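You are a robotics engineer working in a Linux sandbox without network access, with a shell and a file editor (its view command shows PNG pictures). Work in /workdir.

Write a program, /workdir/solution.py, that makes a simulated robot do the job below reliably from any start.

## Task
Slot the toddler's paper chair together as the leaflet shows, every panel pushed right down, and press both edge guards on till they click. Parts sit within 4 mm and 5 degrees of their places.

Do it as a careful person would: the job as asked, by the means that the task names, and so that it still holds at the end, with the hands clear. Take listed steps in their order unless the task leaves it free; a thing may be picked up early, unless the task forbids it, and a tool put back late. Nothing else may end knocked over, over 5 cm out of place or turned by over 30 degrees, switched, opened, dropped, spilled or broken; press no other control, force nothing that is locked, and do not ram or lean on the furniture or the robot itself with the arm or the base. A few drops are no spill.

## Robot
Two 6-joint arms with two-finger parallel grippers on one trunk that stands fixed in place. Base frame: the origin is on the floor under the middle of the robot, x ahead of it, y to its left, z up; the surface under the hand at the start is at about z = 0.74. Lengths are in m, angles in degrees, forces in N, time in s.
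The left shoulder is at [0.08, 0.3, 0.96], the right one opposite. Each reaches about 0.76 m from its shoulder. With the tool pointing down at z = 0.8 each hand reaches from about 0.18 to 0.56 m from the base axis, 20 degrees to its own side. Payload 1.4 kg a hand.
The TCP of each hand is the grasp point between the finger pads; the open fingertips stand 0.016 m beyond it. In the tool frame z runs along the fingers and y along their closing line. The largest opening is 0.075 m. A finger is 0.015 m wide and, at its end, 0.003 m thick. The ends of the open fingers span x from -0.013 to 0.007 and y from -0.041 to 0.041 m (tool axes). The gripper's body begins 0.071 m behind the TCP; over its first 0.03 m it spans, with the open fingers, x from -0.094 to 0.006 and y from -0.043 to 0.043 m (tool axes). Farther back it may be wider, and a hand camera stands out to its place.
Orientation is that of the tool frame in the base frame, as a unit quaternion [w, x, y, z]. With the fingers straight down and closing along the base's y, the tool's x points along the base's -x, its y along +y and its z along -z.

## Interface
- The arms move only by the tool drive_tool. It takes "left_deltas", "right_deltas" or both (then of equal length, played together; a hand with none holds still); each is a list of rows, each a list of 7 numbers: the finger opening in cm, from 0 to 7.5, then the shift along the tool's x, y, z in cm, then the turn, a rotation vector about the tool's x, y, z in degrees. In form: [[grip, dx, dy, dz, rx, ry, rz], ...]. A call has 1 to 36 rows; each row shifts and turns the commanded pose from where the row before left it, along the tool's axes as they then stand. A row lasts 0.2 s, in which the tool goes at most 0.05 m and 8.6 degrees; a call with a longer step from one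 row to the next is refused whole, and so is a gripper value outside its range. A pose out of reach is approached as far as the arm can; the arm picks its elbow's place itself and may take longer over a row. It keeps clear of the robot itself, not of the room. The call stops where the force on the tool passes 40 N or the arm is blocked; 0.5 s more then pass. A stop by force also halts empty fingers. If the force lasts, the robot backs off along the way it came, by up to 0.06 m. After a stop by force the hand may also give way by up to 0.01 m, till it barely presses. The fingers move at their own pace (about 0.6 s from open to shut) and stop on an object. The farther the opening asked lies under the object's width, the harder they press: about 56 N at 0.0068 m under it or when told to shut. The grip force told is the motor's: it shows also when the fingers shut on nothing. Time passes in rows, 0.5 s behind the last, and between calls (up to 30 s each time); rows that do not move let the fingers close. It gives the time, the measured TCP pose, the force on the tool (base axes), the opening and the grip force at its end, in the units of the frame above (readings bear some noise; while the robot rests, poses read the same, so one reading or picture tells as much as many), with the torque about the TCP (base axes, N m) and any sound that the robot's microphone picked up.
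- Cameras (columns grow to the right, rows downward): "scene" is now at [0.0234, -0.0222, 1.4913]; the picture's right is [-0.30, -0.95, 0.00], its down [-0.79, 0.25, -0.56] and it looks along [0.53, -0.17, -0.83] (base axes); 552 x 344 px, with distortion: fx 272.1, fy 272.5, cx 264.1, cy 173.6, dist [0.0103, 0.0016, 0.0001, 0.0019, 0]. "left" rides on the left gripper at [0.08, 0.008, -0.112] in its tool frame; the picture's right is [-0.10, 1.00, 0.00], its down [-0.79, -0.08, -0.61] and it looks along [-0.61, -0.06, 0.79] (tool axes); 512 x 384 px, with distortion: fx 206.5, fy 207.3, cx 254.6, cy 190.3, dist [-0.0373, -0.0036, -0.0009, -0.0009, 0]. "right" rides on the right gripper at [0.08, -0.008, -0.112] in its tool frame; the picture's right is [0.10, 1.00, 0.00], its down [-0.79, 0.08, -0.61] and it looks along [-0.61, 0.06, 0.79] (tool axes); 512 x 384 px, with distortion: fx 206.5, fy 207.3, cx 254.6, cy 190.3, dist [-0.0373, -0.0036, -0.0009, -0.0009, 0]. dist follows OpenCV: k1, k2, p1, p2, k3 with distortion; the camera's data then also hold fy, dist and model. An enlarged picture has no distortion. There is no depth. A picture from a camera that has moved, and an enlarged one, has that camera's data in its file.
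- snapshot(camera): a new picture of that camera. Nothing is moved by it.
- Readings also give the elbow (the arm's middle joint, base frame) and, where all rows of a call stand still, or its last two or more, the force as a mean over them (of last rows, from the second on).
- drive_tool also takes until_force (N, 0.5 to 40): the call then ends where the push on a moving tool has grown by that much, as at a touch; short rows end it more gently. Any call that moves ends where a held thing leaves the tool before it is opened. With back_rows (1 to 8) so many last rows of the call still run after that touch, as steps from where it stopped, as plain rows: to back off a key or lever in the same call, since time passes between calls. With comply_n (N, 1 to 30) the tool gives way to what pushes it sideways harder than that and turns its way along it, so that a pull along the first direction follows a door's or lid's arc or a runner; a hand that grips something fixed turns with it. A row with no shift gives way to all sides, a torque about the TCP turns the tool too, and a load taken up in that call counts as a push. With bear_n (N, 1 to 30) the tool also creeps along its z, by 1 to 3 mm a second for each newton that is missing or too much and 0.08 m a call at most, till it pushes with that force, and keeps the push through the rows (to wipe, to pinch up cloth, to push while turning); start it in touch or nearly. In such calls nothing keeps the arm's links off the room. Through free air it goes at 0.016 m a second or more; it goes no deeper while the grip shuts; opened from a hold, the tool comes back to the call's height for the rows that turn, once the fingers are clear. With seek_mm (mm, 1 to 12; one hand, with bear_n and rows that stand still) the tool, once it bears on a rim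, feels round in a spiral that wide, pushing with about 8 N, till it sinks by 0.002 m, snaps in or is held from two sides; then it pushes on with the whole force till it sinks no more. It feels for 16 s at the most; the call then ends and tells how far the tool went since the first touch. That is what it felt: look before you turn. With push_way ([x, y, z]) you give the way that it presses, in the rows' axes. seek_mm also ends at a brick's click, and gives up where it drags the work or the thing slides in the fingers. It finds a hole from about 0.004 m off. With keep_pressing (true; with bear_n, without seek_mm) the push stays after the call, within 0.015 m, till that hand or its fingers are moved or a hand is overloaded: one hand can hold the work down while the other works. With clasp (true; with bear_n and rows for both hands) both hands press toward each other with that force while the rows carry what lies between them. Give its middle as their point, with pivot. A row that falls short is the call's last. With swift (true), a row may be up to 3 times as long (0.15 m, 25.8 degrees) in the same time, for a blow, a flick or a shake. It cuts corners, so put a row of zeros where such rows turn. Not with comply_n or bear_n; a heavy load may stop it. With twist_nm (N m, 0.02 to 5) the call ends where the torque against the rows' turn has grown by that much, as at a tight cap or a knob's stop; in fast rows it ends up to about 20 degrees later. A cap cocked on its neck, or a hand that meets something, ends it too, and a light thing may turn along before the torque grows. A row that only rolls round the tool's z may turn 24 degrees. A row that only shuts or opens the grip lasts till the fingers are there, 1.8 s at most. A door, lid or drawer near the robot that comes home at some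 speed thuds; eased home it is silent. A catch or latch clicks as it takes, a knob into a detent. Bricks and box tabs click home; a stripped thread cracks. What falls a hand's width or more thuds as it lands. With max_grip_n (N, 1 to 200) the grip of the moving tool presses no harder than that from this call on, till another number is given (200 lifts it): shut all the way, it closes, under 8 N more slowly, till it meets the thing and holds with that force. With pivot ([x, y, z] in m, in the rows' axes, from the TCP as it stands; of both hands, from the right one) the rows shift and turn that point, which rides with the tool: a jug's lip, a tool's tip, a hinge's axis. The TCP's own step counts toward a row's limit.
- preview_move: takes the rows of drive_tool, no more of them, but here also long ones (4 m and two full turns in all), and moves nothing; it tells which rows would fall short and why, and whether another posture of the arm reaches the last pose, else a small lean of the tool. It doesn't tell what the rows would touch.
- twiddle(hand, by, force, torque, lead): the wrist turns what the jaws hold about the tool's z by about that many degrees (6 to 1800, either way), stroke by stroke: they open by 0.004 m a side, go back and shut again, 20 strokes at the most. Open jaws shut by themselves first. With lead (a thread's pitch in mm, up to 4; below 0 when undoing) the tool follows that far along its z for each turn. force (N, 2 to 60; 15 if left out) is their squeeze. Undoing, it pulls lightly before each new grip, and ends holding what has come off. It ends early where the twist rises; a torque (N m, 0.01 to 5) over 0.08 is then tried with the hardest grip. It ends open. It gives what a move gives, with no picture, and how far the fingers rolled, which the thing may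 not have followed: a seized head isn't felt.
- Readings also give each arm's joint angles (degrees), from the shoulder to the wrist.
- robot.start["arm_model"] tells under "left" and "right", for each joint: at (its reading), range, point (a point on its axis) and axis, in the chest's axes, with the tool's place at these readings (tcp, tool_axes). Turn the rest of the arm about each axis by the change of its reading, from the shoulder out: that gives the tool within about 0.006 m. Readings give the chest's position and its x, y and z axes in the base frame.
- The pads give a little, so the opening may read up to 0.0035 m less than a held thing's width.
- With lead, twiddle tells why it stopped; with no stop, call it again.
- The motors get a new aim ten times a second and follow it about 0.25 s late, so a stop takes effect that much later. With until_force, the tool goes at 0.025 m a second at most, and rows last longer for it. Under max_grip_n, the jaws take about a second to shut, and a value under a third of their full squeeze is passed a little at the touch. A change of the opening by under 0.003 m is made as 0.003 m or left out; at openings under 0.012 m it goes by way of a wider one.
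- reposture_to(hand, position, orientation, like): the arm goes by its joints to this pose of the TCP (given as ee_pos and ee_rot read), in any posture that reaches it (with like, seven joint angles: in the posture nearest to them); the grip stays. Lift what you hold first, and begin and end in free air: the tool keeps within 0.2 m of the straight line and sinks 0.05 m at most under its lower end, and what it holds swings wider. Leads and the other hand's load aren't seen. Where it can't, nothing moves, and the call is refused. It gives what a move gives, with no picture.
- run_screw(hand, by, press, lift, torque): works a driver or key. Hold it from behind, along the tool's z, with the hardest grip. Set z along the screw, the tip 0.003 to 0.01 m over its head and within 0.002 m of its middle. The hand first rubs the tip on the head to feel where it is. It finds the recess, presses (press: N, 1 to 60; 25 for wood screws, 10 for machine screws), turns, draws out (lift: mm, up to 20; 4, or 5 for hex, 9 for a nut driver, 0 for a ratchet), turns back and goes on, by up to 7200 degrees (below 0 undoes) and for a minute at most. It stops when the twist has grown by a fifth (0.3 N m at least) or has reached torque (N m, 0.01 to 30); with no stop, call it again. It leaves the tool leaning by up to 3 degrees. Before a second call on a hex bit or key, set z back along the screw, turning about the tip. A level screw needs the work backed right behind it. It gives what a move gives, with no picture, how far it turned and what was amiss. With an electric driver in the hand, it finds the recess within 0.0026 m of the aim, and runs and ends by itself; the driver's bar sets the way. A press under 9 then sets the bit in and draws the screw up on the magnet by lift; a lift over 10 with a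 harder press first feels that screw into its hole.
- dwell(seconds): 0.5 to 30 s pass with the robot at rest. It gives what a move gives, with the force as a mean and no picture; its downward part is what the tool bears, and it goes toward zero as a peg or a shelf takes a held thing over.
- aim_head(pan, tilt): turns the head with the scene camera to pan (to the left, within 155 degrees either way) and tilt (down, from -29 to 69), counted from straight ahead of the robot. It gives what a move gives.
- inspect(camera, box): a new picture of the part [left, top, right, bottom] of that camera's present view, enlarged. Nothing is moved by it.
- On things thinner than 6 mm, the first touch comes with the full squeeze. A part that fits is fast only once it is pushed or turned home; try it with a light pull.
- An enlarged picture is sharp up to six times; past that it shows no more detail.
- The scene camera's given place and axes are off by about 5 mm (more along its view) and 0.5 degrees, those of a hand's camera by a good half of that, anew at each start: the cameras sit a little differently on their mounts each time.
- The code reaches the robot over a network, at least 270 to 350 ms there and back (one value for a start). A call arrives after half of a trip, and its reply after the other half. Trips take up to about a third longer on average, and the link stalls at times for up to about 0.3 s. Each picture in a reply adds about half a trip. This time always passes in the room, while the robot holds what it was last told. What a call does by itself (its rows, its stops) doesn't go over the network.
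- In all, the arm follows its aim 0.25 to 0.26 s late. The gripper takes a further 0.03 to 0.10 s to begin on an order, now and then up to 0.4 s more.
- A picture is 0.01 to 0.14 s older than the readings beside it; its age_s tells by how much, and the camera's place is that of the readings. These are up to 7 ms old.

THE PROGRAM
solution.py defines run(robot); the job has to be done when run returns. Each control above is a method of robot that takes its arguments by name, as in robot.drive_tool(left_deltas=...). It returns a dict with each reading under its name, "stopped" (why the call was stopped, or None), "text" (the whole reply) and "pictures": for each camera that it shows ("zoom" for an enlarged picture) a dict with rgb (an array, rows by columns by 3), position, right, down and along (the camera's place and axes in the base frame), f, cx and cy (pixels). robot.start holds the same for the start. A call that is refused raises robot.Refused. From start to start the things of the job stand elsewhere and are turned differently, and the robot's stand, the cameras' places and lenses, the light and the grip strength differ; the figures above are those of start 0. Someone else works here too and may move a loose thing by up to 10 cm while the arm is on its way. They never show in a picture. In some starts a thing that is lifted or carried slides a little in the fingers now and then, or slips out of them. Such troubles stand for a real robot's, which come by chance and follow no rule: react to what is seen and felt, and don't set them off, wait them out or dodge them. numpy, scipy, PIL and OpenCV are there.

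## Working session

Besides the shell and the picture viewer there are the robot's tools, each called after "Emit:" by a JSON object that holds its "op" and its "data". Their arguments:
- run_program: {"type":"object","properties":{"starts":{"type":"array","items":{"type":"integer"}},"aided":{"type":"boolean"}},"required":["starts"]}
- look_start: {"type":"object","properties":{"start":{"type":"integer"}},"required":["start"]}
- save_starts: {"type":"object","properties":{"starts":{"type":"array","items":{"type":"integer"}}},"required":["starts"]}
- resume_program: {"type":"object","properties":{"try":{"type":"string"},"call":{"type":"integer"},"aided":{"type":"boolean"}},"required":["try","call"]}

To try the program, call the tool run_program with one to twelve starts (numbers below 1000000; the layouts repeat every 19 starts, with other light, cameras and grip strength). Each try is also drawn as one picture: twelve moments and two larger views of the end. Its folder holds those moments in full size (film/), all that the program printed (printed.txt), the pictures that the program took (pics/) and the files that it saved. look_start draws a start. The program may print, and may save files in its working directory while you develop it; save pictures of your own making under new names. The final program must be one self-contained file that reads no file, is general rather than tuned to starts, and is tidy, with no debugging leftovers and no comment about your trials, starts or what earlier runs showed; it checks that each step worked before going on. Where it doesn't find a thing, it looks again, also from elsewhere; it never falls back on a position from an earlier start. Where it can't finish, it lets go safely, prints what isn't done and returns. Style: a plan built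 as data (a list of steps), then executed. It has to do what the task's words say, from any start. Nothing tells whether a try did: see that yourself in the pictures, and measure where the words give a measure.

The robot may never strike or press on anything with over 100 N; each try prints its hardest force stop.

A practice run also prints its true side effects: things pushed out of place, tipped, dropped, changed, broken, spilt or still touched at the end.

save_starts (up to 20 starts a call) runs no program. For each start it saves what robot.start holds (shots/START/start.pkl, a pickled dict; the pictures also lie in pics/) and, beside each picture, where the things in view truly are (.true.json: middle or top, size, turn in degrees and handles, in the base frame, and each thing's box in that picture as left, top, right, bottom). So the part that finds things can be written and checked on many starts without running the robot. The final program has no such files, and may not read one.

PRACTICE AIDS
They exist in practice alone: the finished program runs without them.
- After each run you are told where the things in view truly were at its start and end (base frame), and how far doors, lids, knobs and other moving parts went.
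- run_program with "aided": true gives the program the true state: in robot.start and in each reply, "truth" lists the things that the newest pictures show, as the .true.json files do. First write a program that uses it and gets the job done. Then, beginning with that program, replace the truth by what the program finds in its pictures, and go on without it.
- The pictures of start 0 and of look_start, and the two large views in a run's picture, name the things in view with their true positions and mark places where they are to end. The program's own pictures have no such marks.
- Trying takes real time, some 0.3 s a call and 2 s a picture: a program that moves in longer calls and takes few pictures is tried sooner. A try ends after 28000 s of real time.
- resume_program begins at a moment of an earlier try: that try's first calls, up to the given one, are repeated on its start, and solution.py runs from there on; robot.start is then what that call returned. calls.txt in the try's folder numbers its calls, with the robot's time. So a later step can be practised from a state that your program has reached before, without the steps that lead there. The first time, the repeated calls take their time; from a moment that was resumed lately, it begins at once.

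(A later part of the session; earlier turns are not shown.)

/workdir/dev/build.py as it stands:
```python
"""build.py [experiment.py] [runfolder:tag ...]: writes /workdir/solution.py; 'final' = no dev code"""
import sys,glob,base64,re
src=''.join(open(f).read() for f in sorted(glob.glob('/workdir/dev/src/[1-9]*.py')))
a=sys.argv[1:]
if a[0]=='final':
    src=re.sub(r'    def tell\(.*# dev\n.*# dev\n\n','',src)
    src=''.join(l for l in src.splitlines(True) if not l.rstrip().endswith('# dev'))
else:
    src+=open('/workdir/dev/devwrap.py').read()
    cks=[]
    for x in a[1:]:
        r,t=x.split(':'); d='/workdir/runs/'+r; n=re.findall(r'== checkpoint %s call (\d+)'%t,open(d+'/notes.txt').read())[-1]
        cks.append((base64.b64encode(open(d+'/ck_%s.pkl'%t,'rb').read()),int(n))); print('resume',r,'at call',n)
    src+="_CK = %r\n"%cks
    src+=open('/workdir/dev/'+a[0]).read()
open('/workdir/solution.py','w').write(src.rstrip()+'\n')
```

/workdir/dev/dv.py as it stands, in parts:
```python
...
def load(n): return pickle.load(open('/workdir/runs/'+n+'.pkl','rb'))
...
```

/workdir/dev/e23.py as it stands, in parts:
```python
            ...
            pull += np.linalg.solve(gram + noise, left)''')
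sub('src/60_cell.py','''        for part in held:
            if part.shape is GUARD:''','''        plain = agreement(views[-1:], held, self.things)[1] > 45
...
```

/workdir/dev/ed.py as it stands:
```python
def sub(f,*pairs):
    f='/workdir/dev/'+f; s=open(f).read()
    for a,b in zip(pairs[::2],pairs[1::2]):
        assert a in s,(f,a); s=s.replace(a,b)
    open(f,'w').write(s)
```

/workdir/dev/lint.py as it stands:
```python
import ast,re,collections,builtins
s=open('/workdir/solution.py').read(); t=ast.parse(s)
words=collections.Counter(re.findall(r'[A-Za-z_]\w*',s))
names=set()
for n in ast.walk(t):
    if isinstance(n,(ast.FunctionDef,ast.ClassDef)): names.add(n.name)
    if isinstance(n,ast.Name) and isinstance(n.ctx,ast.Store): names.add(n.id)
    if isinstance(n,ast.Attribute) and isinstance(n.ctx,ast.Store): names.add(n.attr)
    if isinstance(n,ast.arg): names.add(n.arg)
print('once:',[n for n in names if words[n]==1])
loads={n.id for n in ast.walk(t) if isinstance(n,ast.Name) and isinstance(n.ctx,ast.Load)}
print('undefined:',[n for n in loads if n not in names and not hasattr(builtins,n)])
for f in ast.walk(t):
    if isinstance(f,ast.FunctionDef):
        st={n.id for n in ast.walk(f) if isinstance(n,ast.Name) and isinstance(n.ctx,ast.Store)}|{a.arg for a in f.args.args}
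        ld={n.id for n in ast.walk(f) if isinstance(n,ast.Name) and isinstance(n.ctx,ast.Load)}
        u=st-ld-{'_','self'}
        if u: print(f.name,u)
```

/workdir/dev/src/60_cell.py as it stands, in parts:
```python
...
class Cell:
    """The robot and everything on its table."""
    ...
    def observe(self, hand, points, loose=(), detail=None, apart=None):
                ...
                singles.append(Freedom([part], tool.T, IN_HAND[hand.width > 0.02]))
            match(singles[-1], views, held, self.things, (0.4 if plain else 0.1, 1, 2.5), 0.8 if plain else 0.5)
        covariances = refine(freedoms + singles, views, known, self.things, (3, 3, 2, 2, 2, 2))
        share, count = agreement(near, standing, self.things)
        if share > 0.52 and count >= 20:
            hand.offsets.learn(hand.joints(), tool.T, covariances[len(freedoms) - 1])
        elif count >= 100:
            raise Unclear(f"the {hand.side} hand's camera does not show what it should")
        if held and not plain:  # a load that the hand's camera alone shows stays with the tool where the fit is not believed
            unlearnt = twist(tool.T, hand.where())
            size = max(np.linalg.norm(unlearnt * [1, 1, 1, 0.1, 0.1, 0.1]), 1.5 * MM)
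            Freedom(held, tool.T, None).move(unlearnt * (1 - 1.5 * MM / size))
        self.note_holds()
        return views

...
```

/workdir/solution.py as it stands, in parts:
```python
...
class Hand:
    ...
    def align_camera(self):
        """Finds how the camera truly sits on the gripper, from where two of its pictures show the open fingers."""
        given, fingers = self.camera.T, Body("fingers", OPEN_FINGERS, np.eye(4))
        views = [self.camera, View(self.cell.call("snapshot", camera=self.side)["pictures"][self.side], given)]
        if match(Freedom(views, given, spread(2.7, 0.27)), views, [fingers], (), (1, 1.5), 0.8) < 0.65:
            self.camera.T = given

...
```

```bash
cd /workdir/dev; python3 - <<'E'
from ed import sub
sub('src/60_cell.py','''        if held and not plain:  # a load that the hand's camera alone shows stays with the tool where the fit is not believed
''','''        if held and not plain:  # as far as the tool's fit is not believed, its load goes back with it
''')
E
python3 build.py final; python3 lint.py; awk 'length>120' /workdir/solution.py | head; python3 build.py x3.py; cp -r src src_022; python3 - <<'E'
import sys; sys.path.insert(0,'/workdir/dev')
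from dv import *
# Cell start-up with real pictures
class R:
    class Refused(Exception): pass
    start=pickle.load(open('/workdir/shots/9/start.pkl','rb'))
    def snapshot(s,camera): return dict(pictures={camera:s.start['pictures'][camera]},stopped=None,text='')
c=Cell(R())
for h in c.hands: h.align_camera()
E
```

```text
once: ['run']
undefined: ['itertools', 'cv2', 'Rotation', 'refusal', 'np', 'collections', 'functools', 'block_diag', 'contextlib', 'trouble']
look_at_seat {'place'}
press_down {'place'}
   camera left [-0.6  0.5 -2.6 -0.  -0.  -0. ] (np.float64(0.9545454545454546), 132)
   camera right [ 0.6 -0.6 -0.5 -0.   0.   0.1] (np.float64(0.9090909090909091), 132)
```

Emit:
{"op": "run_program", "data": {"starts": [134,142,147,149]}}

```text
start 134: the program ran to its end; ended at 1305 s after 846 calls; force stops 0; side effects: none; picture: runs/022_start134/film.png
truly, at the start (base frame, m): toddler chair frame middle [0.572, -0.097, 0.912], turned -111.0 degrees; slotted cross bar middle [0.54, 0.154, 0.794], turned -3.0 degrees; slotted cross bar middle [0.538, 0.12, 0.794], turned -3.0 degrees; seat rib middle [0.586, 0.254, 0.784], turned -3.0 degrees; seat rib middle [0.584, 0.22, 0.784], turned -3.0 degrees; seat rib middle [0.582, 0.186, 0.784], turned -3.0 degrees; back slat middle [0.55, 0.324, 0.775], turned -3.0 degrees; back slat middle [0.548, 0.29, 0.775], turned -3.0 degrees; back slat middle [0.552, 0.358, 0.775], turned -3.0 degrees; seat channel middle [0.548, -0.308, 0.771], turned 2.0 degrees; seat channel middle [0.564, -0.415, 0.775], turned -1.0 degrees; seat channel middle [0.563, -0.487, 0.775], turned -1.0 degrees; seat channel middle [0.562, -0.559, 0.775], turned -1.0 degrees; edge guard middle [0.426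, 0.259, 0.757], turned -93.0 degrees; edge guard middle [0.423, 0.211, 0.757], turned -93.0 degrees; panel stand middle [0.545, 0.239, 0.752], turned -93.0 degrees
truly, at the end (base frame, m): toddler chair frame middle [0.463, -0.07, 0.912], turned -93.0 degrees; slotted cross bar middle [0.506, -0.072, 0.849], turned -93.0 degrees; seat rib middle [0.433, -0.009, 0.859], turned -3.0 degrees; seat rib middle [0.43, -0.069, 0.859], turned -3.0 degrees; seat rib middle [0.427, -0.128, 0.859], turned -3.0 degrees; back slat middle [0.546, -0.075, 0.936], turned -93.0 degrees; back slat middle [0.568, -0.077, 0.99], turned -93.0 degrees; back slat middle [0.59, -0.078, 1.044], turned -93.0 degrees; seat channel middle [0.354, -0.065, 0.874], turned 87.0 degrees; seat channel middle [0.404, -0.067, 0.874], turned 87.0 degrees; seat channel middle [0.454, -0.069, 0.874], turned 87.0 degrees; seat channel middle [0.505, -0.072, 0.874], turned 87.0 degrees; edge guard middle [0.601, 0.042, 1.081], turned -92.0 degrees; edge guard middle [0.588, -0.197, 1.081], turned -93.0 degrees
done

start 142: the program ran to its end; ended at 1144 s after 755 calls; force stops 0; side effects: none; picture: runs/022_start142/film.png
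truly, at the start (base frame, m): toddler chair frame middle [0.566, -0.082, 0.912], turned -89.0 degrees; slotted cross bar middle [0.528, 0.141, 0.794], turned 2.0 degrees; slotted cross bar middle [0.528, 0.107, 0.794], turned 2.0 degrees; seat rib middle [0.565, 0.244, 0.784], turned 2.0 degrees; seat rib middle [0.566, 0.21, 0.784], turned 2.0 degrees; seat rib middle [0.567, 0.176, 0.784], turned 2.0 degrees; back slat middle [0.523, 0.311, 0.775], turned 2.0 degrees; back slat middle [0.524, 0.277, 0.775], turned 2.0 degrees; back slat middle [0.522, 0.345, 0.775], turned 2.0 degrees; seat channel middle [0.569, -0.341, 0.775], turned -9.0 degrees; seat channel middle [0.558, -0.412, 0.775], turned -9.0 degrees; seat channel middle [0.547, -0.483, 0.775], turned -9.0 degrees; seat channel middle [0.536, -0.554, 0.775], turned -9.0 degrees; edge guard middle [0.405, 0.235, 0.757], turned -88.0 degrees; edge guard middle [0.394, 0.184, 0.755], turned -128.0 degrees; panel stand middle [0.525, 0.226, 0.752], turned -88.0 degrees
truly, at the end (base frame, m): toddler chair frame middle [0.44, -0.093, 0.912], turned -86.0 degrees; seat rib middle [0.403, -0.036, 0.859], turned 4.0 degrees; seat rib middle [0.406, -0.095, 0.859], turned 4.0 degrees; seat rib middle [0.41, -0.155, 0.859], turned 4.0 degrees; back slat middle [0.522, -0.089, 0.936], turned -86.0 degrees; back slat middle [0.544, -0.087, 0.99], turned -86.0 degrees; back slat middle [0.566, -0.086, 1.044], turned -86.0 degrees; seat channel middle [0.331, -0.099, 0.874], turned 94.0 degrees; seat channel middle [0.381, -0.097, 0.874], turned 94.0 degrees; seat channel middle [0.431, -0.093, 0.874], turned 94.0 degrees; seat channel middle [0.481, -0.09, 0.874], turned 94.0 degrees; edge guard middle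 [0.564, 0.035, 1.081], turned -86.0 degrees; edge guard middle [0.579, -0.205, 1.081], turned 94.0 degrees
done

start 147: the program ran to its end; ended at 1066 s after 701 calls; force stops 0; side effects: none; picture: runs/022_start147/film.png
truly, at the start (base frame, m): toddler chair frame middle [0.496, 0.012, 0.912], turned -91.0 degrees; slotted cross bar middle [0.485, 0.243, 0.794], turned -9.0 degrees; slotted cross bar middle [0.48, 0.21, 0.794], turned -9.0 degrees; seat rib middle [0.54, 0.338, 0.784], turned -9.0 degrees; seat rib middle [0.535, 0.304, 0.784], turned -9.0 degrees; seat rib middle [0.53, 0.271, 0.784], turned -9.0 degrees; back slat middle [0.511, 0.411, 0.775], turned -9.0 degrees; back slat middle [0.506, 0.378, 0.775], turned -9.0 degrees; back slat middle [0.517, 0.445, 0.775], turned -9.0 degrees; seat channel middle [0.531, -0.22, 0.771], turned 175.0 degrees; seat channel middle [0.497, -0.322, 0.775], turned 0.0 degrees; seat channel middle [0.497, -0.394, 0.775], turned 0.0 degrees; seat channel middle [0.497, -0.466, 0.775], turned 0.0 degrees; edge guard middle [0.359, 0.363, 0.755], turned 88.0 degrees; edge guard middle [0.357, 0.308, 0.755], turned 80.0 degrees; seat board middle [0.497, -0.358, 0.744], turned -90.0 degrees
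truly, at the end (base frame, m): toddler chair frame middle [0.42, 0.014, 0.912], turned -90.0 degrees; seat rib middle [0.387, 0.073, 0.859], turned 1.0 degrees; seat rib middle [0.388, -0.047, 0.859], turned 1.0 degrees; back slat middle [0.504, 0.014, 0.936], turned -90.0 degrees; back slat middle [0.526, 0.014, 0.99], turned -89.0 degrees; back slat middle [0.549, 0.014, 1.044], turned -90.0 degrees; seat channel middle [0.313, 0.012, 0.874], turned -90.0 degrees; seat channel middle [0.362, 0.013, 0.874], turned 91.0 degrees; seat channel middle [0.412, 0.013, 0.874], turned 90.0 degrees; seat channel middle [0.462, 0.014, 0.874], turned 90.0 degrees; edge guard middle [0.551, 0.134, 1.081], turned 90.0 degrees; edge guard middle [0.553, -0.106, 1.081], turned 90.0 degrees
done

start 149: the program ran to its end; ended at 1163 s after 720 calls; force stops 0; side effects: none; picture: runs/022_start149/film.png
truly, at the start (base frame, m): toddler chair frame middle [0.493, 0.143, 0.912], turned -89.0 degrees; slotted cross bar middle [0.514, 0.347, 0.794], turned -1.0 degrees; slotted cross bar middle [0.513, 0.313, 0.794], turned -1.0 degrees; seat rib middle [0.556, 0.448, 0.784], turned -1.0 degrees; seat rib middle [0.555, 0.414, 0.784], turned -1.0 degrees; seat rib middle [0.554, 0.38, 0.784], turned -1.0 degrees; back slat middle [0.517, 0.517, 0.775], turned -1.0 degrees; back slat middle [0.517, 0.483, 0.775], turned -1.0 degrees; back slat middle [0.518, 0.551, 0.775], turned -1.0 degrees; seat channel middle [0.474, -0.103, 0.771], turned -173.0 degrees; seat channel middle [0.499, -0.223, 0.775], turned 1.0 degrees; seat channel middle [0.501, -0.295, 0.775], turned 1.0 degrees; seat channel middle [0.502, -0.367, 0.775], turned 1.0 degrees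; edge guard middle [0.416, 0.433, 0.755], turned 71.0 degrees; edge guard middle [0.368, 0.394, 0.755], turned -176.0 degrees; seat board middle [0.5, -0.259, 0.744], turned -89.0 degrees
truly, at the end (base frame, m): toddler chair frame middle [0.388, 0.113, 0.912], turned -88.0 degrees; seat rib middle [0.353, 0.173, 0.859], turned 2.0 degrees; seat rib middle [0.354, 0.113, 0.859], turned 2.0 degrees; seat rib middle [0.356, 0.053, 0.859], turned 2.0 degrees; back slat middle [0.47, 0.115, 0.936], turned -88.0 degrees; back slat middle [0.492, 0.116, 0.99], turned -88.0 degrees; back slat middle [0.514, 0.117, 1.044], turned -88.0 degrees; seat channel middle [0.28, 0.111, 0.874], turned -88.0 degrees; seat channel middle [0.33, 0.113, 0.874], turned 92.0 degrees; seat channel middle [0.379, 0.113, 0.874], turned 92.0 degrees; seat channel middle [0.43, 0.114, 0.874], turned 92.0 degrees; edge guard middle [0.516, 0.237, 1.081], turned -88.0 degrees; edge guard middle [0.523, -0.003, 1.081], turned 92.0 degrees; panel stand middle [0.515, 0.431, 0.752], turned -91.0 degrees
done
```

View /workdir/runs/022_start134/film.png

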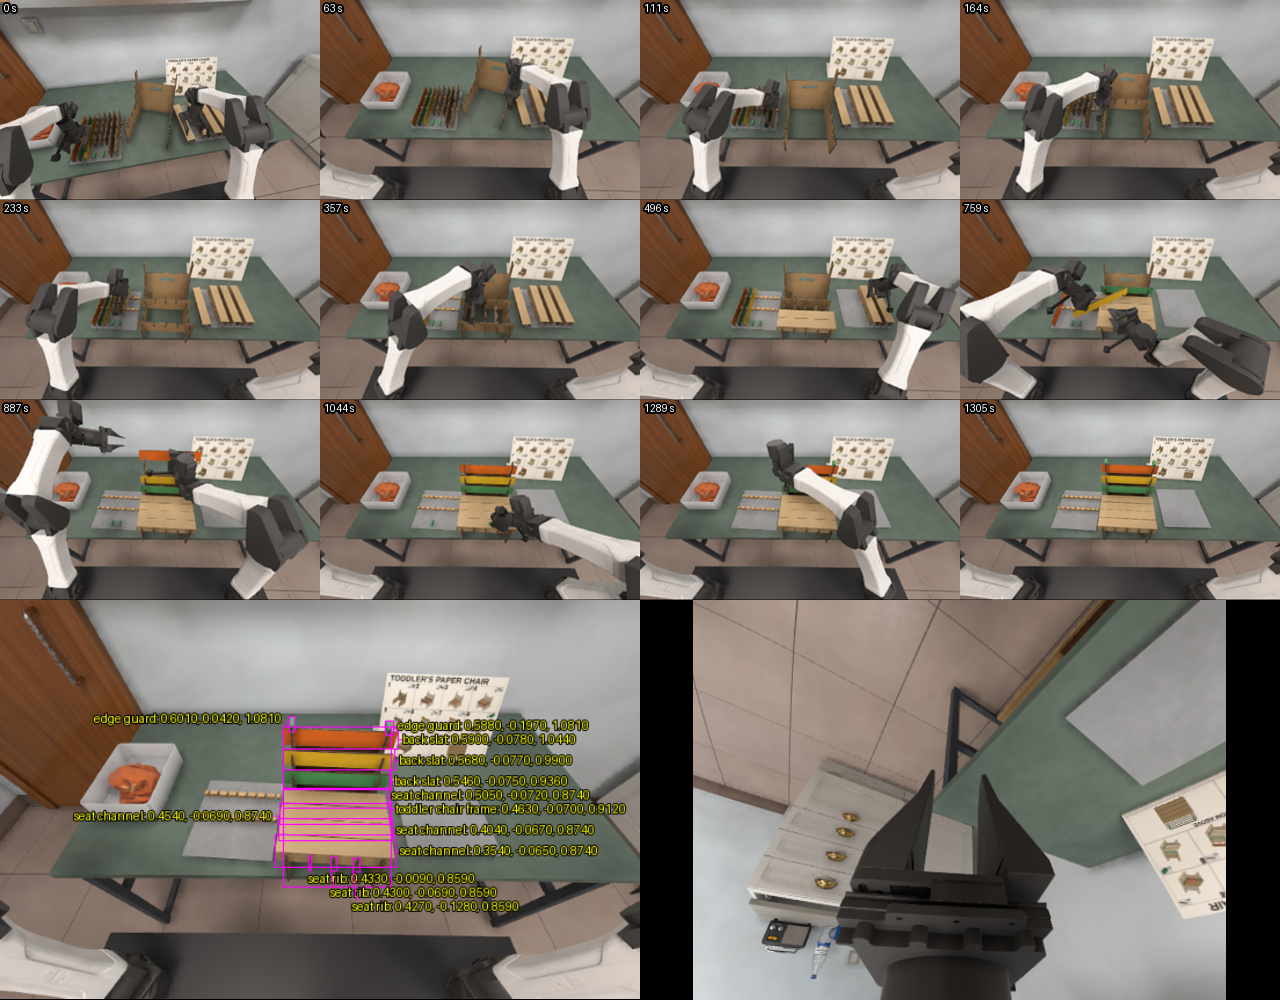

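```bash
cd /workdir/runs; ls 022_start134 | grep -v "obs\|ck_"; for d in 022_*; do echo "== $d"; cat $d/printed.txt; grep -n "camera\|checked\|call " $d/notes.txt | grep -v checkpoint | cut -c1-170; done
```

```text
calls.txt
film
film.png
log.pkl
notes.txt
pics
printed.txt
solution.py
== 022_start134
done
1:   camera left [ 2.  -1.8 -3.5  0.   0.1 -0.1] (np.float64(0.8863636363636364), 132)
2:   camera right [ 1.7 -1.7 -2.2  0.   0.  -0. ] (np.float64(0.9015151515151515), 132)
351:call 712 drive_tool ['heard: snap', 'stops so far: 1', 'stopped in row 10 (right hand): the arm was blocked; the commanded pose is now the measured one']
400:call 824 drive_tool ['heard: snap', 'stops so far: 2', 'stopped in row 10 (right hand): the arm was blocked; the commanded pose is now the measured one']
405:   checked channel 0.98 [-0.   0.1 -0.1  0.1 -0.  -0.1]
406:   checked channel 1.0 [ 0.1  0.1 -0.6  0.  -0.  -0. ]
407:   checked channel 0.93 [ 0.1  0.2 -0.8  0.  -0.  -0. ]
408:   checked channel 0.93 [-0.  -0.1 -0.   0.  -0.  -0. ]
409:   checked green slat 0.95 [ 0.1 -0.  -0.2 -0.  -0.   0. ]
410:   checked yellow slat 0.93 [-0.2 -0.1 -0.2 -0.1  0.1 -0. ]
411:   checked red slat 0.76 [ 0.5  0.5  0.2 -0.3  0.1  0.1]
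412:   checked guard 0.93 [ 0.  -0.1  0.2  0.   0.   0. ]
413:   checked guard 0.85 [ 0.3 -0.6  0.5 -0.1  0.   0.4]
== 022_start142
done
1:   camera left [ 2.6 -0.2  2.4 -0.   0.1  0.1] (np.float64(0.8863636363636364), 132)
2:   camera right [-1.9 -0.2  0.4 -0.  -0.   0.1] (np.float64(0.9015151515151515), 132)
315:call 640 drive_tool ['heard: snap']
355:call 736 drive_tool ['heard: snap']
360:   checked channel 0.92 [ 0.5  0.  -0.2  0.  -0.   0.1]
361:   checked channel 0.92 [-0.   0.1 -0.5 -0.  -0.   0. ]
362:   checked channel 0.93 [ 0.   0.2 -0.6 -0.  -0.1 -0.1]
363:   checked channel 0.93 [-0.   0.1 -0.4 -0.1 -0.   0. ]
364:   checked green slat 0.96 [ 0.  -0.  -0.2 -0.   0.1 -0. ]
365:   checked yellow slat 0.94 [ 0.2 -0.1 -0.4 -0.   0.2 -0.1]
366:   checked red slat 0.86 [-0.5  0.2  0.2 -0.9  0.1  0.3]
367:   checked guard 0.94 [-0.1  0.1  0.4 -0.   0.  -0. ]
368:   checked guard 0.8 [-0.1  0.2  0.3 -0.   0.   0. ]
== 022_start147
done
1:   camera left [ 0.5  0.2  5.2 -0.   0.  -0.2] (np.float64(0.8560606060606061), 132)
2:   camera right [-1.5 -0.3 -5.   0.1 -0.1 -0. ] (np.float64(0.9090909090909091), 132)
296:call 595 drive_tool ['heard: snap']
332:call 682 drive_tool ['heard: snap']
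337:   checked channel 0.98 [-0.2 -0.3  0.1  0.  -0.  -0.1]
338:   checked channel 0.95 [-0.   0.1 -0.5  0.   0.   0. ]
339:   checked channel 0.95 [-0.1  0.1 -0.3  0.   0.   0. ]
340:   checked channel 0.97 [-0.1  0.2 -0.6 -0.1 -0.1 -0.1]
341:   checked green slat 0.95 [ 0.1 -0.  -0.2  0.1 -0.1  0.1]
342:   checked yellow slat 0.96 [ 0.2 -0.1 -0.4 -0.  -0.  -0. ]
343:   checked red slat 0.88 [-0.1  0.6  0.9 -0.   0.1 -0.1]
344:   checked guard 0.84 [ 0.1  0.4  0.1 -0.   0.  -0. ]
345:   checked guard 0.94 [-0.   0.1  0.1  0.   0.   0. ]
== 022_start149
done
1:   camera left [ 1.  -1.4 -4.   0.1  0.1  0. ] (np.float64(0.9318181818181818), 132)
2:   camera right [-0.2 -4.   0.8  0.1  0.  -0.1] (np.float64(0.9621212121212122), 132)
317:call 622 drive_tool ['heard: snap']
351:call 701 drive_tool ['heard: snap']
356:   checked channel 0.97 [ 0.1 -0.2  0.4  0.   0.   0. ]
357:   checked channel 0.93 [ 0.2 -0.  -0.1  0.1 -0.  -0. ]
358:   checked channel 0.99 [-0.2  0.3 -1.2 -0.   0.  -0. ]
359:   checked channel 0.93 [-0.1 -0.1  0.1 -0.   0.  -0. ]
360:   checked green slat 0.96 [-0.  -0.2 -0.6  0.  -0.   0. ]
361:   checked yellow slat 0.96 [-0.3 -0.  -0.3  0.1 -0.1  0.1]
362:   checked red slat 0.77 [ 0.1 -0.   0.1 -0.1  0.   0. ]
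363:   checked guard 0.64 [ 0.  -0.2  0.2 -0.  -0.   0. ]
364:   checked guard 0.72 [-0.2  0.3  0.5 -0.   0.   0. ]
```

```bash
df -h /workdir | tail -1; du -sh /workdir/runs
```

```text
/dev/vda        252G   13G   70G  15% /
11G	/workdir/runs
```

Emit:
{"op": "run_program", "data": {"starts": [152,155,157,159,163,164,169,170]}}

```text
start 152: the program ran to its end; ended at 1381 s after 857 calls; force stops 0; side effects: none; picture: runs/023_start152/film.png
truly, at the start (base frame, m): toddler chair frame middle [0.41, -0.103, 0.912], turned -81.0 degrees; slotted cross bar middle [0.401, 0.132, 0.794], turned -4.0 degrees; slotted cross bar middle [0.398, 0.098, 0.794], turned -4.0 degrees; seat rib middle [0.449, 0.231, 0.784], turned -4.0 degrees; seat rib middle [0.446, 0.197, 0.784], turned -4.0 degrees; seat rib middle [0.443, 0.163, 0.784], turned -4.0 degrees; back slat middle [0.414, 0.302, 0.775], turned -4.0 degrees; back slat middle [0.411, 0.268, 0.775], turned -4.0 degrees; back slat middle [0.417, 0.336, 0.775], turned -4.0 degrees; seat channel middle [0.406, -0.315, 0.775], turned -5.0 degrees; seat channel middle [0.4, -0.387, 0.775], turned -5.0 degrees; seat channel middle [0.393, -0.458, 0.775], turned -5.0 degrees; seat channel middle [0.386, -0.53, 0.775], turned -5.0 degrees; edge guard middle [0.277, 0.244, 0.755], turned 25.0 degrees; edge guard middle [0.278, 0.171, 0.755], turned -66.0 degrees; panel stand middle [0.408, 0.217, 0.752], turned -94.0 degrees
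truly, at the end (base frame, m): toddler chair frame middle [0.41, -0.092, 0.912], turned -84.0 degrees; seat rib middle [0.37, -0.037, 0.859], turned -174.0 degrees; seat rib middle [0.377, -0.096, 0.859], turned 6.0 degrees; seat rib middle [0.384, -0.156, 0.859], turned 6.0 degrees; back slat middle [0.492, -0.083, 0.936], turned -83.0 degrees; back slat middle [0.514, -0.081, 0.99], turned -83.0 degrees; back slat middle [0.536, -0.079, 1.044], turned -83.0 degrees; seat channel middle [0.303, -0.105, 0.874], turned 96.0 degrees; seat channel middle [0.352, -0.099, 0.874], turned 97.0 degrees; seat channel middle [0.401, -0.093, 0.874], turned 96.0 degrees; seat channel middle [0.451, -0.088, 0.874], turned 96.0 degrees; edge guard middle [0.527, 0.042, 1.081], turned 97.0 degrees; edge guard middle [0.554, -0.197, 1.081], turned 97.0 degrees; seat board middle [0.396, -0.422, 0.744], turned -95.0 degrees; orange t-shirt middle [0.521, 0.618, 0.776], its own corners (two of the hem, then the upper outer ends) [[0.525, 0.539, 0.745], [0.517, 0.611, 0.745], [0.619, 0.667, 0.745], [0.444, 0.563, 0.745]], the middle of its top edge [0.543, 0.702, 0.749], 20% lying open; garment tub middle [0.53, 0.615, 0.782], turned 0.0 degrees
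left rib: the left rib slipped out of the left hand
channel: the channel is not where it was
red slat: the red slat is not seen right down in its slots
done

start 155: the program ran to its end; ended at 1058 s after 711 calls; force stops 0; side effects: none; picture: runs/023_start155/film.png
truly, at the start (base frame, m): toddler chair frame middle [0.374, 0.083, 0.912], turned -83.0 degrees; slotted cross bar middle [0.364, 0.33, 0.794], turned -2.0 degrees; slotted cross bar middle [0.363, 0.296, 0.794], turned -2.0 degrees; seat rib middle [0.406, 0.431, 0.784], turned -2.0 degrees; seat rib middle [0.405, 0.397, 0.784], turned -2.0 degrees; seat rib middle [0.404, 0.363, 0.784], turned -2.0 degrees; back slat middle [0.368, 0.5, 0.775], turned -2.0 degrees; back slat middle [0.367, 0.466, 0.775], turned -2.0 degrees; back slat middle [0.369, 0.534, 0.775], turned -2.0 degrees; seat channel middle [0.379, -0.115, 0.775], turned 0.0 degrees; seat channel middle [0.379, -0.187, 0.775], turned 0.0 degrees; seat channel middle [0.379, -0.259, 0.775], turned 0.0 degrees; seat channel middle [0.379, -0.331, 0.775], turned 0.0 degrees; edge guard middle [0.236, 0.43, 0.755], turned -98.0 degrees; edge guard middle [0.245, 0.383, 0.757], turned -92.0 degrees; seat board middle [0.379, -0.223, 0.744], turned -90.0 degrees
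truly, at the end (base frame, m): toddler chair frame middle [0.375, 0.083, 0.912], turned -83.0 degrees; seat rib middle [0.334, 0.138, 0.859], turned 7.0 degrees; seat rib middle [0.341, 0.078, 0.859], turned 7.0 degrees; seat rib middle [0.349, 0.019, 0.859], turned 7.0 degrees; back slat middle [0.457, 0.093, 0.936], turned -83.0 degrees; back slat middle [0.478, 0.096, 0.99], turned -83.0 degrees; back slat middle [0.5, 0.098, 1.044], turned -83.0 degrees; seat channel middle [0.268, 0.069, 0.874], turned 97.0 degrees; seat channel middle [0.318, 0.075, 0.874], turned 97.0 degrees; seat channel middle [0.366, 0.082, 0.874], turned 97.0 degrees; seat channel middle [0.416, 0.087, 0.874], turned 97.0 degrees; edge guard middle [0.49, 0.218, 1.081], turned -83.0 degrees; edge guard middle [0.52, -0.02, 1.081], turned -83.0 degrees; panel stand middle [0.368, 0.415, 0.752], turned -92.0 degrees
red slat: the red slat slipped out of the left hand
done

start 157: the program ran to its end; ended at 1152 s after 737 calls; force stops 0; side effects: none; picture: runs/023_start157/film.png
truly, at the start (base frame, m): toddler chair frame middle [0.481, 0.047, 0.912], turned -91.0 degrees; slotted cross bar middle [0.474, 0.299, 0.794], turned -14.0 degrees; slotted cross bar middle [0.466, 0.266, 0.794], turned -14.0 degrees; seat rib middle [0.537, 0.388, 0.784], turned -14.0 degrees; seat rib middle [0.529, 0.355, 0.784], turned -14.0 degrees; seat rib middle [0.521, 0.322, 0.784], turned -14.0 degrees; back slat middle [0.514, 0.464, 0.775], turned -14.0 degrees; back slat middle [0.506, 0.431, 0.775], turned -14.0 degrees; back slat middle [0.522, 0.497, 0.775], turned -14.0 degrees; seat channel middle [0.479, -0.132, 0.771], turned 5.0 degrees; seat channel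 middle [0.49, -0.249, 0.775], turned 0.0 degrees; seat channel middle [0.49, -0.321, 0.775], turned 0.0 degrees; seat channel middle [0.475, -0.438, 0.774], turned -22.0 degrees; edge guard middle [0.361, 0.424, 0.755], turned -159.0 degrees; edge guard middle [0.369, 0.375, 0.757], turned -104.0 degrees; seat board middle [0.49, -0.285, 0.744], turned -90.0 degrees
truly, at the end (base frame, m): toddler chair frame middle [0.419, 0.063, 0.912], turned -88.0 degrees; seat rib middle [0.383, 0.121, 0.859], turned 2.0 degrees; seat rib middle [0.386, 0.061, 0.859], turned 2.0 degrees; seat rib middle [0.389, 0.002, 0.859], turned 2.0 degrees; back slat middle [0.502, 0.066, 0.936], turned -87.0 degrees; back slat middle [0.524, 0.067, 0.99], turned -87.0 degrees; back slat middle [0.546, 0.068, 1.044], turned -88.0 degrees; seat channel middle [0.312, 0.058, 0.874], turned 93.0 degrees; seat channel middle [0.36, 0.06, 0.874], turned 92.0 degrees; seat channel middle [0.411, 0.062, 0.874], turned 92.0 degrees; seat channel middle [0.461, 0.064, 0.874], turned 92.0 degrees; edge guard middle [0.546, 0.189, 1.081], turned 92.0 degrees; edge guard middle [0.556, -0.051, 1.081], turned 93.0 degrees
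channel: the channel is not where it was
done

start 159: the program ran to its end; ended at 1089 s after 716 calls; force stops 0; side effects: none; picture: runs/023_start159/film.png
truly, at the start (base frame, m): toddler chair frame middle [0.448, -0.05, 0.912], turned -92.0 degrees; slotted cross bar middle [0.44, 0.18, 0.794], turned 0.0 degrees; slotted cross bar middle [0.44, 0.146, 0.794], turned 0.0 degrees; seat rib middle [0.48, 0.282, 0.784], turned 0.0 degrees; seat rib middle [0.48, 0.248, 0.784], turned 0.0 degrees; seat rib middle [0.48, 0.214, 0.784], turned 0.0 degrees; back slat middle [0.44, 0.35, 0.775], turned 0.0 degrees; back slat middle [0.44, 0.316, 0.775], turned 0.0 degrees; back slat middle [0.44, 0.384, 0.775], turned 0.0 degrees; seat channel middle [0.425, -0.264, 0.775], turned 4.0 degrees; seat channel middle [0.43, -0.336, 0.775], turned 4.0 degrees; seat channel middle [0.436, -0.408, 0.775], turned 4.0 degrees; seat channel middle [0.408, -0.526, 0.774], turned -154.0 degrees; edge guard middle [0.32, 0.278, 0.757], turned -90.0 degrees; edge guard middle [0.294, 0.21, 0.755], turned 171.0 degrees; panel stand middle [0.44, 0.265, 0.752], turned -90.0 degrees
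truly, at the end (base frame, m): toddler chair frame middle [0.427, -0.049, 0.912], turned -88.0 degrees; seat rib middle [0.392, 0.01, 0.859], turned 2.0 degrees; seat rib middle [0.394, -0.05, 0.859], turned 2.0 degrees; seat rib middle [0.397, -0.11, 0.859], turned 2.0 degrees; back slat middle [0.511, -0.046, 0.936], turned -88.0 degrees; back slat middle [0.533, -0.044, 0.99], turned -88.0 degrees; back slat middle [0.555, -0.045, 1.044], turned -88.0 degrees; seat channel middle [0.319, -0.053, 0.874], turned 93.0 degrees; seat channel middle [0.369, -0.051, 0.874], turned 92.0 degrees; seat channel middle [0.419, -0.05, 0.874], turned 92.0 degrees; seat channel middle [0.469, -0.047, 0.874], turned -88.0 degrees; edge guard middle [0.554, 0.076, 1.081], turned -88.0 degrees; edge guard middle [0.563, -0.164, 1.081], turned 92.0 degrees; seat board middle [0.433, -0.372, 0.744], turned -86.0 degrees; orange t-shirt middle [0.571, 0.668, 0.776], its own corners (two of the hem, then the upper outer ends) [[0.575, 0.589, 0.745], [0.567, 0.661, 0.745], [0.669, 0.717, 0.745], [0.494, 0.613, 0.745]], the middle of its top edge [0.593, 0.752, 0.749], 20% lying open
done

start 163: the program ran to its end; ended at 1169 s after 794 calls; force stops 0; side effects: none; picture: runs/023_start163/film.png
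truly, at the start (base frame, m): toddler chair frame middle [0.492, -0.004, 0.912], turned -87.0 degrees; slotted cross bar middle [0.441, 0.235, 0.794], turned -4.0 degrees; slotted cross bar middle [0.438, 0.201, 0.794], turned -4.0 degrees; seat rib middle [0.487, 0.334, 0.784], turned -4.0 degrees; seat rib middle [0.485, 0.3, 0.784], turned -4.0 degrees; seat rib middle [0.483, 0.266, 0.784], turned -4.0 degrees; back slat middle [0.452, 0.404, 0.775], turned -4.0 degrees; back slat middle [0.449, 0.37, 0.775], turned -4.0 degrees; back slat middle [0.454, 0.438, 0.775], turned -4.0 degrees; seat channel middle [0.459, -0.224, 0.775], turned -1.0 degrees; seat channel middle [0.457, -0.296, 0.775], turned -1.0 degrees; seat channel middle [0.455, -0.368, 0.775], turned -1.0 degrees; seat channel middle [0.454, -0.44, 0.775], turned -1.0 degrees; edge guard middle [0.327, 0.34, 0.757], turned -94.0 degrees; edge guard middle [0.324, 0.292, 0.757], turned -94.0 degrees; panel stand middle [0.446, 0.319, 0.752], turned -94.0 degrees
truly, at the end (base frame, m): toddler chair frame middle [0.436, 0.002, 0.912], turned -89.0 degrees; seat rib middle [0.401, 0.061, 0.859], turned 1.0 degrees; seat rib middle [0.402, 0.001, 0.859], turned 1.0 degrees; seat rib middle [0.404, -0.058, 0.859], turned 1.0 degrees; back slat middle [0.519, 0.004, 0.936], turned -89.0 degrees; back slat middle [0.541, 0.004, 0.99], turned -89.0 degrees; back slat middle [0.564, 0.006, 1.044], turned -88.0 degrees; seat channel middle [0.328, 0.0, 0.874], turned 91.0 degrees; seat channel middle [0.377, 0.001, 0.874], turned 91.0 degrees; seat channel middle [0.427, 0.001, 0.874], turned 91.0 degrees; seat channel middle [0.477, 0.003, 0.874], turned 91.0 degrees; edge guard middle [0.565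, 0.125, 1.081], turned -89.0 degrees; edge guard middle [0.571, -0.115, 1.081], turned -88.0 degrees; panel stand middle [0.446, 0.319, 0.752], turned -94.0 degrees; orange t-shirt middle [0.571, 0.718, 0.776], its own corners (two of the hem, then the upper outer ends) [[0.575, 0.639, 0.745], [0.567, 0.711, 0.745], [0.669, 0.767, 0.745], [0.494, 0.663, 0.745]], the middle of its top edge [0.593, 0.802, 0.749], 20% lying open
done

start 164: the program ran to its end; ended at 1169 s after 733 calls; force stops 0; side effects: none; picture: runs/023_start164/film.png
truly, at the start (base frame, m): toddler chair frame middle [0.414, 0.015, 0.912], turned -99.0 degrees; slotted cross bar middle [0.381, 0.25, 0.794], turned -3.0 degrees; slotted cross bar middle [0.379, 0.216, 0.794], turned -3.0 degrees; seat rib middle [0.426, 0.35, 0.784], turned -3.0 degrees; seat rib middle [0.424, 0.316, 0.784], turned -3.0 degrees; seat rib middle [0.423, 0.282, 0.784], turned -3.0 degrees; back slat middle [0.389, 0.419, 0.775], turned -3.0 degrees; back slat middle [0.387, 0.385, 0.775], turned -3.0 degrees; back slat middle [0.39, 0.453, 0.775], turned -3.0 degrees; seat channel middle [0.346, -0.188, 0.771], turned -6.0 degrees; seat channel middle [0.399, -0.301, 0.775], turned 2.0 degrees; seat channel middle [0.401, -0.373, 0.775], turned 2.0 degrees; seat channel middle [0.403, -0.445, 0.775], turned 2.0 degrees; edge guard middle [0.266, 0.353, 0.757], turned -93.0 degrees; edge guard middle [0.263, 0.305, 0.757], turned -93.0 degrees; panel stand middle [0.385, 0.334, 0.752], turned -93.0 degrees
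truly, at the end (base frame, m): toddler chair frame middle [0.415, 0.012, 0.912], turned -92.0 degrees; slotted cross bar middle [0.458, 0.011, 0.849], turned -92.0 degrees; seat rib middle [0.384, 0.073, 0.859], turned -2.0 degrees; seat rib middle [0.382, 0.013, 0.859], turned -3.0 degrees; seat rib middle [0.38, -0.047, 0.859], turned -2.0 degrees; back slat middle [0.498, 0.008, 0.936], turned -92.0 degrees; back slat middle [0.52, 0.007, 0.99], turned -92.0 degrees; back slat middle [0.542, 0.007, 1.044], turned -92.0 degrees; seat channel middle [0.307, 0.016, 0.874], turned 88.0 degrees; seat channel middle [0.357, 0.014, 0.874], turned 88.0 degrees; seat channel middle [0.406, 0.011, 0.874], turned 88.0 degrees; seat channel middle [0.456, 0.01, 0.874], turned 88.0 degrees; edge guard middle [0.352, 0.321, 0.755], turned -177.0 degrees; edge guard middle [0.542, -0.113, 1.081], turned -92.0 degrees; panel stand middle [0.385, 0.334, 0.752], turned -93.0 degrees; orange t-shirt middle [0.521, 0.718, 0.776], its own corners (two of the hem, then the upper outer ends) [[0.525, 0.639, 0.745], [0.517, 0.711, 0.745], [0.619, 0.767, 0.745], [0.444, 0.663, 0.745]], the middle of its top edge [0.543, 0.802, 0.749], 20% lying open
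green slat: the green slat slipped out of the left hand
guard: the guard slipped out of the left hand
guard: the left hand met something on its way to the guard
guard: the left hand met something on its way to the guard
guard: the left hand met something on its way to the guard
guard: the left hand met something on its way to the guard
Not done: guard, whole chair

start 169: the program ran to its end; ended at 1699 s after 1093 calls; force stops 1, the hardest at 45 N; side effects: none; picture: runs/023_start169/film.png
truly, at the start (base frame, m): toddler chair frame middle [0.444, 0.027, 0.912], turned -75.0 degrees; slotted cross bar middle [0.383, 0.307, 0.794], turned 2.0 degrees; slotted cross bar middle [0.384, 0.273, 0.794], turned 2.0 degrees; seat rib middle [0.419, 0.41, 0.784], turned 2.0 degrees; seat rib middle [0.42, 0.376, 0.784], turned 2.0 degrees; seat rib middle [0.422, 0.342, 0.784], turned 2.0 degrees; back slat middle [0.376, 0.476, 0.775], turned 2.0 degrees; back slat middle [0.378, 0.442, 0.775], turned 2.0 degrees; back slat middle [0.375, 0.51, 0.775], turned 2.0 degrees; seat channel middle [0.407, -0.203, 0.775], turned -7.0 degrees; seat channel middle [0.398, -0.274, 0.775], turned -7.0 degrees; seat channel middle [0.39, -0.346, 0.775], turned -7.0 degrees; seat channel middle [0.381, -0.417, 0.775], turned -7.0 degrees; edge guard middle [0.268, 0.398, 0.755], turned -91.0 degrees; edge guard middle [0.243, 0.339, 0.755], turned 10.0 degrees; seat board middle [0.394, -0.31, 0.744], turned -97.0 degrees
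truly, at the end (base frame, m): toddler chair frame middle [0.417, 0.061, 0.912], turned -83.0 degrees; seat rib middle [0.377, 0.115, 0.859], turned 8.0 degrees; seat rib middle [0.385, 0.056, 0.859], turned 8.0 degrees; seat rib middle [0.393, -0.004, 0.859], turned 8.0 degrees; back slat middle [0.5, 0.072, 0.936], turned -82.0 degrees; back slat middle [0.523, 0.074, 0.99], turned -83.0 degrees; back slat middle [0.544, 0.077, 1.044], turned -83.0 degrees; seat channel middle [0.311, 0.046, 0.874], turned 97.0 degrees; seat channel middle [0.36, 0.052, 0.874], turned 97.0 degrees; seat channel middle [0.41, 0.059, 0.874], turned 97.0 degrees; seat channel middle [0.459, 0.065, 0.874], turned 98.0 degrees; edge guard middle [0.532, 0.197, 1.081], turned 98.0 degrees; edge guard middle [0.563, -0.041, 1.081], turned -82.0 degrees; panel stand middle [0.38, 0.39, 0.752], turned -88.0 degrees; orange t-shirt middle [0.521, 0.768, 0.776], its own corners (two of the hem, then the upper outer ends) [[0.525, 0.689, 0.745], [0.517, 0.761, 0.745], [0.619, 0.817, 0.745], [0.444, 0.713, 0.745]], the middle of its top edge [0.543, 0.852, 0.749], 20% lying open; seat board middle [0.394, -0.31, 0.744], turned -97.0 degrees
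right rib: the right rib slipped out of the left hand
right rib: the frame is not where it was
guard: the guard is not where it was
guard: the guard is not where it was
guard: the guard does not go into its slots
done

start 170: the program ran to its end; ended at 1347 s after 852 calls; force stops 0; side effects: none; picture: runs/023_start170/film.png
truly, at the start (base frame, m): toddler chair frame middle [0.431, 0.017, 0.912], turned -96.0 degrees; slotted cross bar middle [0.461, 0.235, 0.794], turned -1.0 degrees; slotted cross bar middle [0.46, 0.201, 0.794], turned -1.0 degrees; seat rib middle [0.504, 0.336, 0.784], turned -1.0 degrees; seat rib middle [0.503, 0.302, 0.784], turned -1.0 degrees; seat rib middle [0.502, 0.268, 0.784], turned -1.0 degrees; back slat middle [0.465, 0.405, 0.775], turned -1.0 degrees; back slat middle [0.464, 0.371, 0.775], turned -1.0 degrees; back slat middle [0.466, 0.439, 0.775], turned -1.0 degrees; seat channel middle [0.461, -0.22, 0.775], turned -4.0 degrees; seat channel middle [0.456, -0.292, 0.775], turned -4.0 degrees; seat channel middle [0.45, -0.363, 0.775], turned -4.0 degrees; seat channel middle [0.394, -0.434, 0.775], turned 175.0 degrees; edge guard middle [0.344, 0.336, 0.757], turned -91.0 degrees; edge guard middle [0.329, 0.297, 0.755], turned 82.0 degrees; seat board middle [0.453, -0.328, 0.744], turned -94.0 degrees
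truly, at the end (base frame, m): toddler chair frame middle [0.422, 0.023, 0.912], turned -93.0 degrees; seat rib middle [0.392, 0.085, 0.859], turned -3.0 degrees; seat rib middle [0.389, 0.025, 0.859], turned -3.0 degrees; seat rib middle [0.386, -0.035, 0.859], turned -3.0 degrees; back slat middle [0.504, 0.018, 0.936], turned -93.0 degrees; back slat middle [0.526, 0.018, 0.99], turned -93.0 degrees; back slat middle [0.548, 0.016, 1.044], turned -93.0 degrees; seat channel middle [0.314, 0.028, 0.874], turned 87.0 degrees; seat channel middle [0.364, 0.026, 0.874], turned 87.0 degrees; seat channel middle [0.413, 0.023, 0.874], turned 87.0 degrees; seat channel middle [0.463, 0.021, 0.874], turned -93.0 degrees; edge guard middle [0.559, 0.136, 1.081], turned 87.0 degrees; edge guard middle [0.548, -0.104, 1.081], turned 88.0 degrees; orange t-shirt middle [0.571, 0.718, 0.776], its own corners (two of the hem, then the upper outer ends) [[0.575, 0.639, 0.745], [0.567, 0.711, 0.745], [0.669, 0.767, 0.745], [0.494, 0.663, 0.745]], the middle of its top edge [0.593, 0.802, 0.749], 20% lying open
guard: the right arm cannot reach there
guard: the guard is not where it was
done
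```

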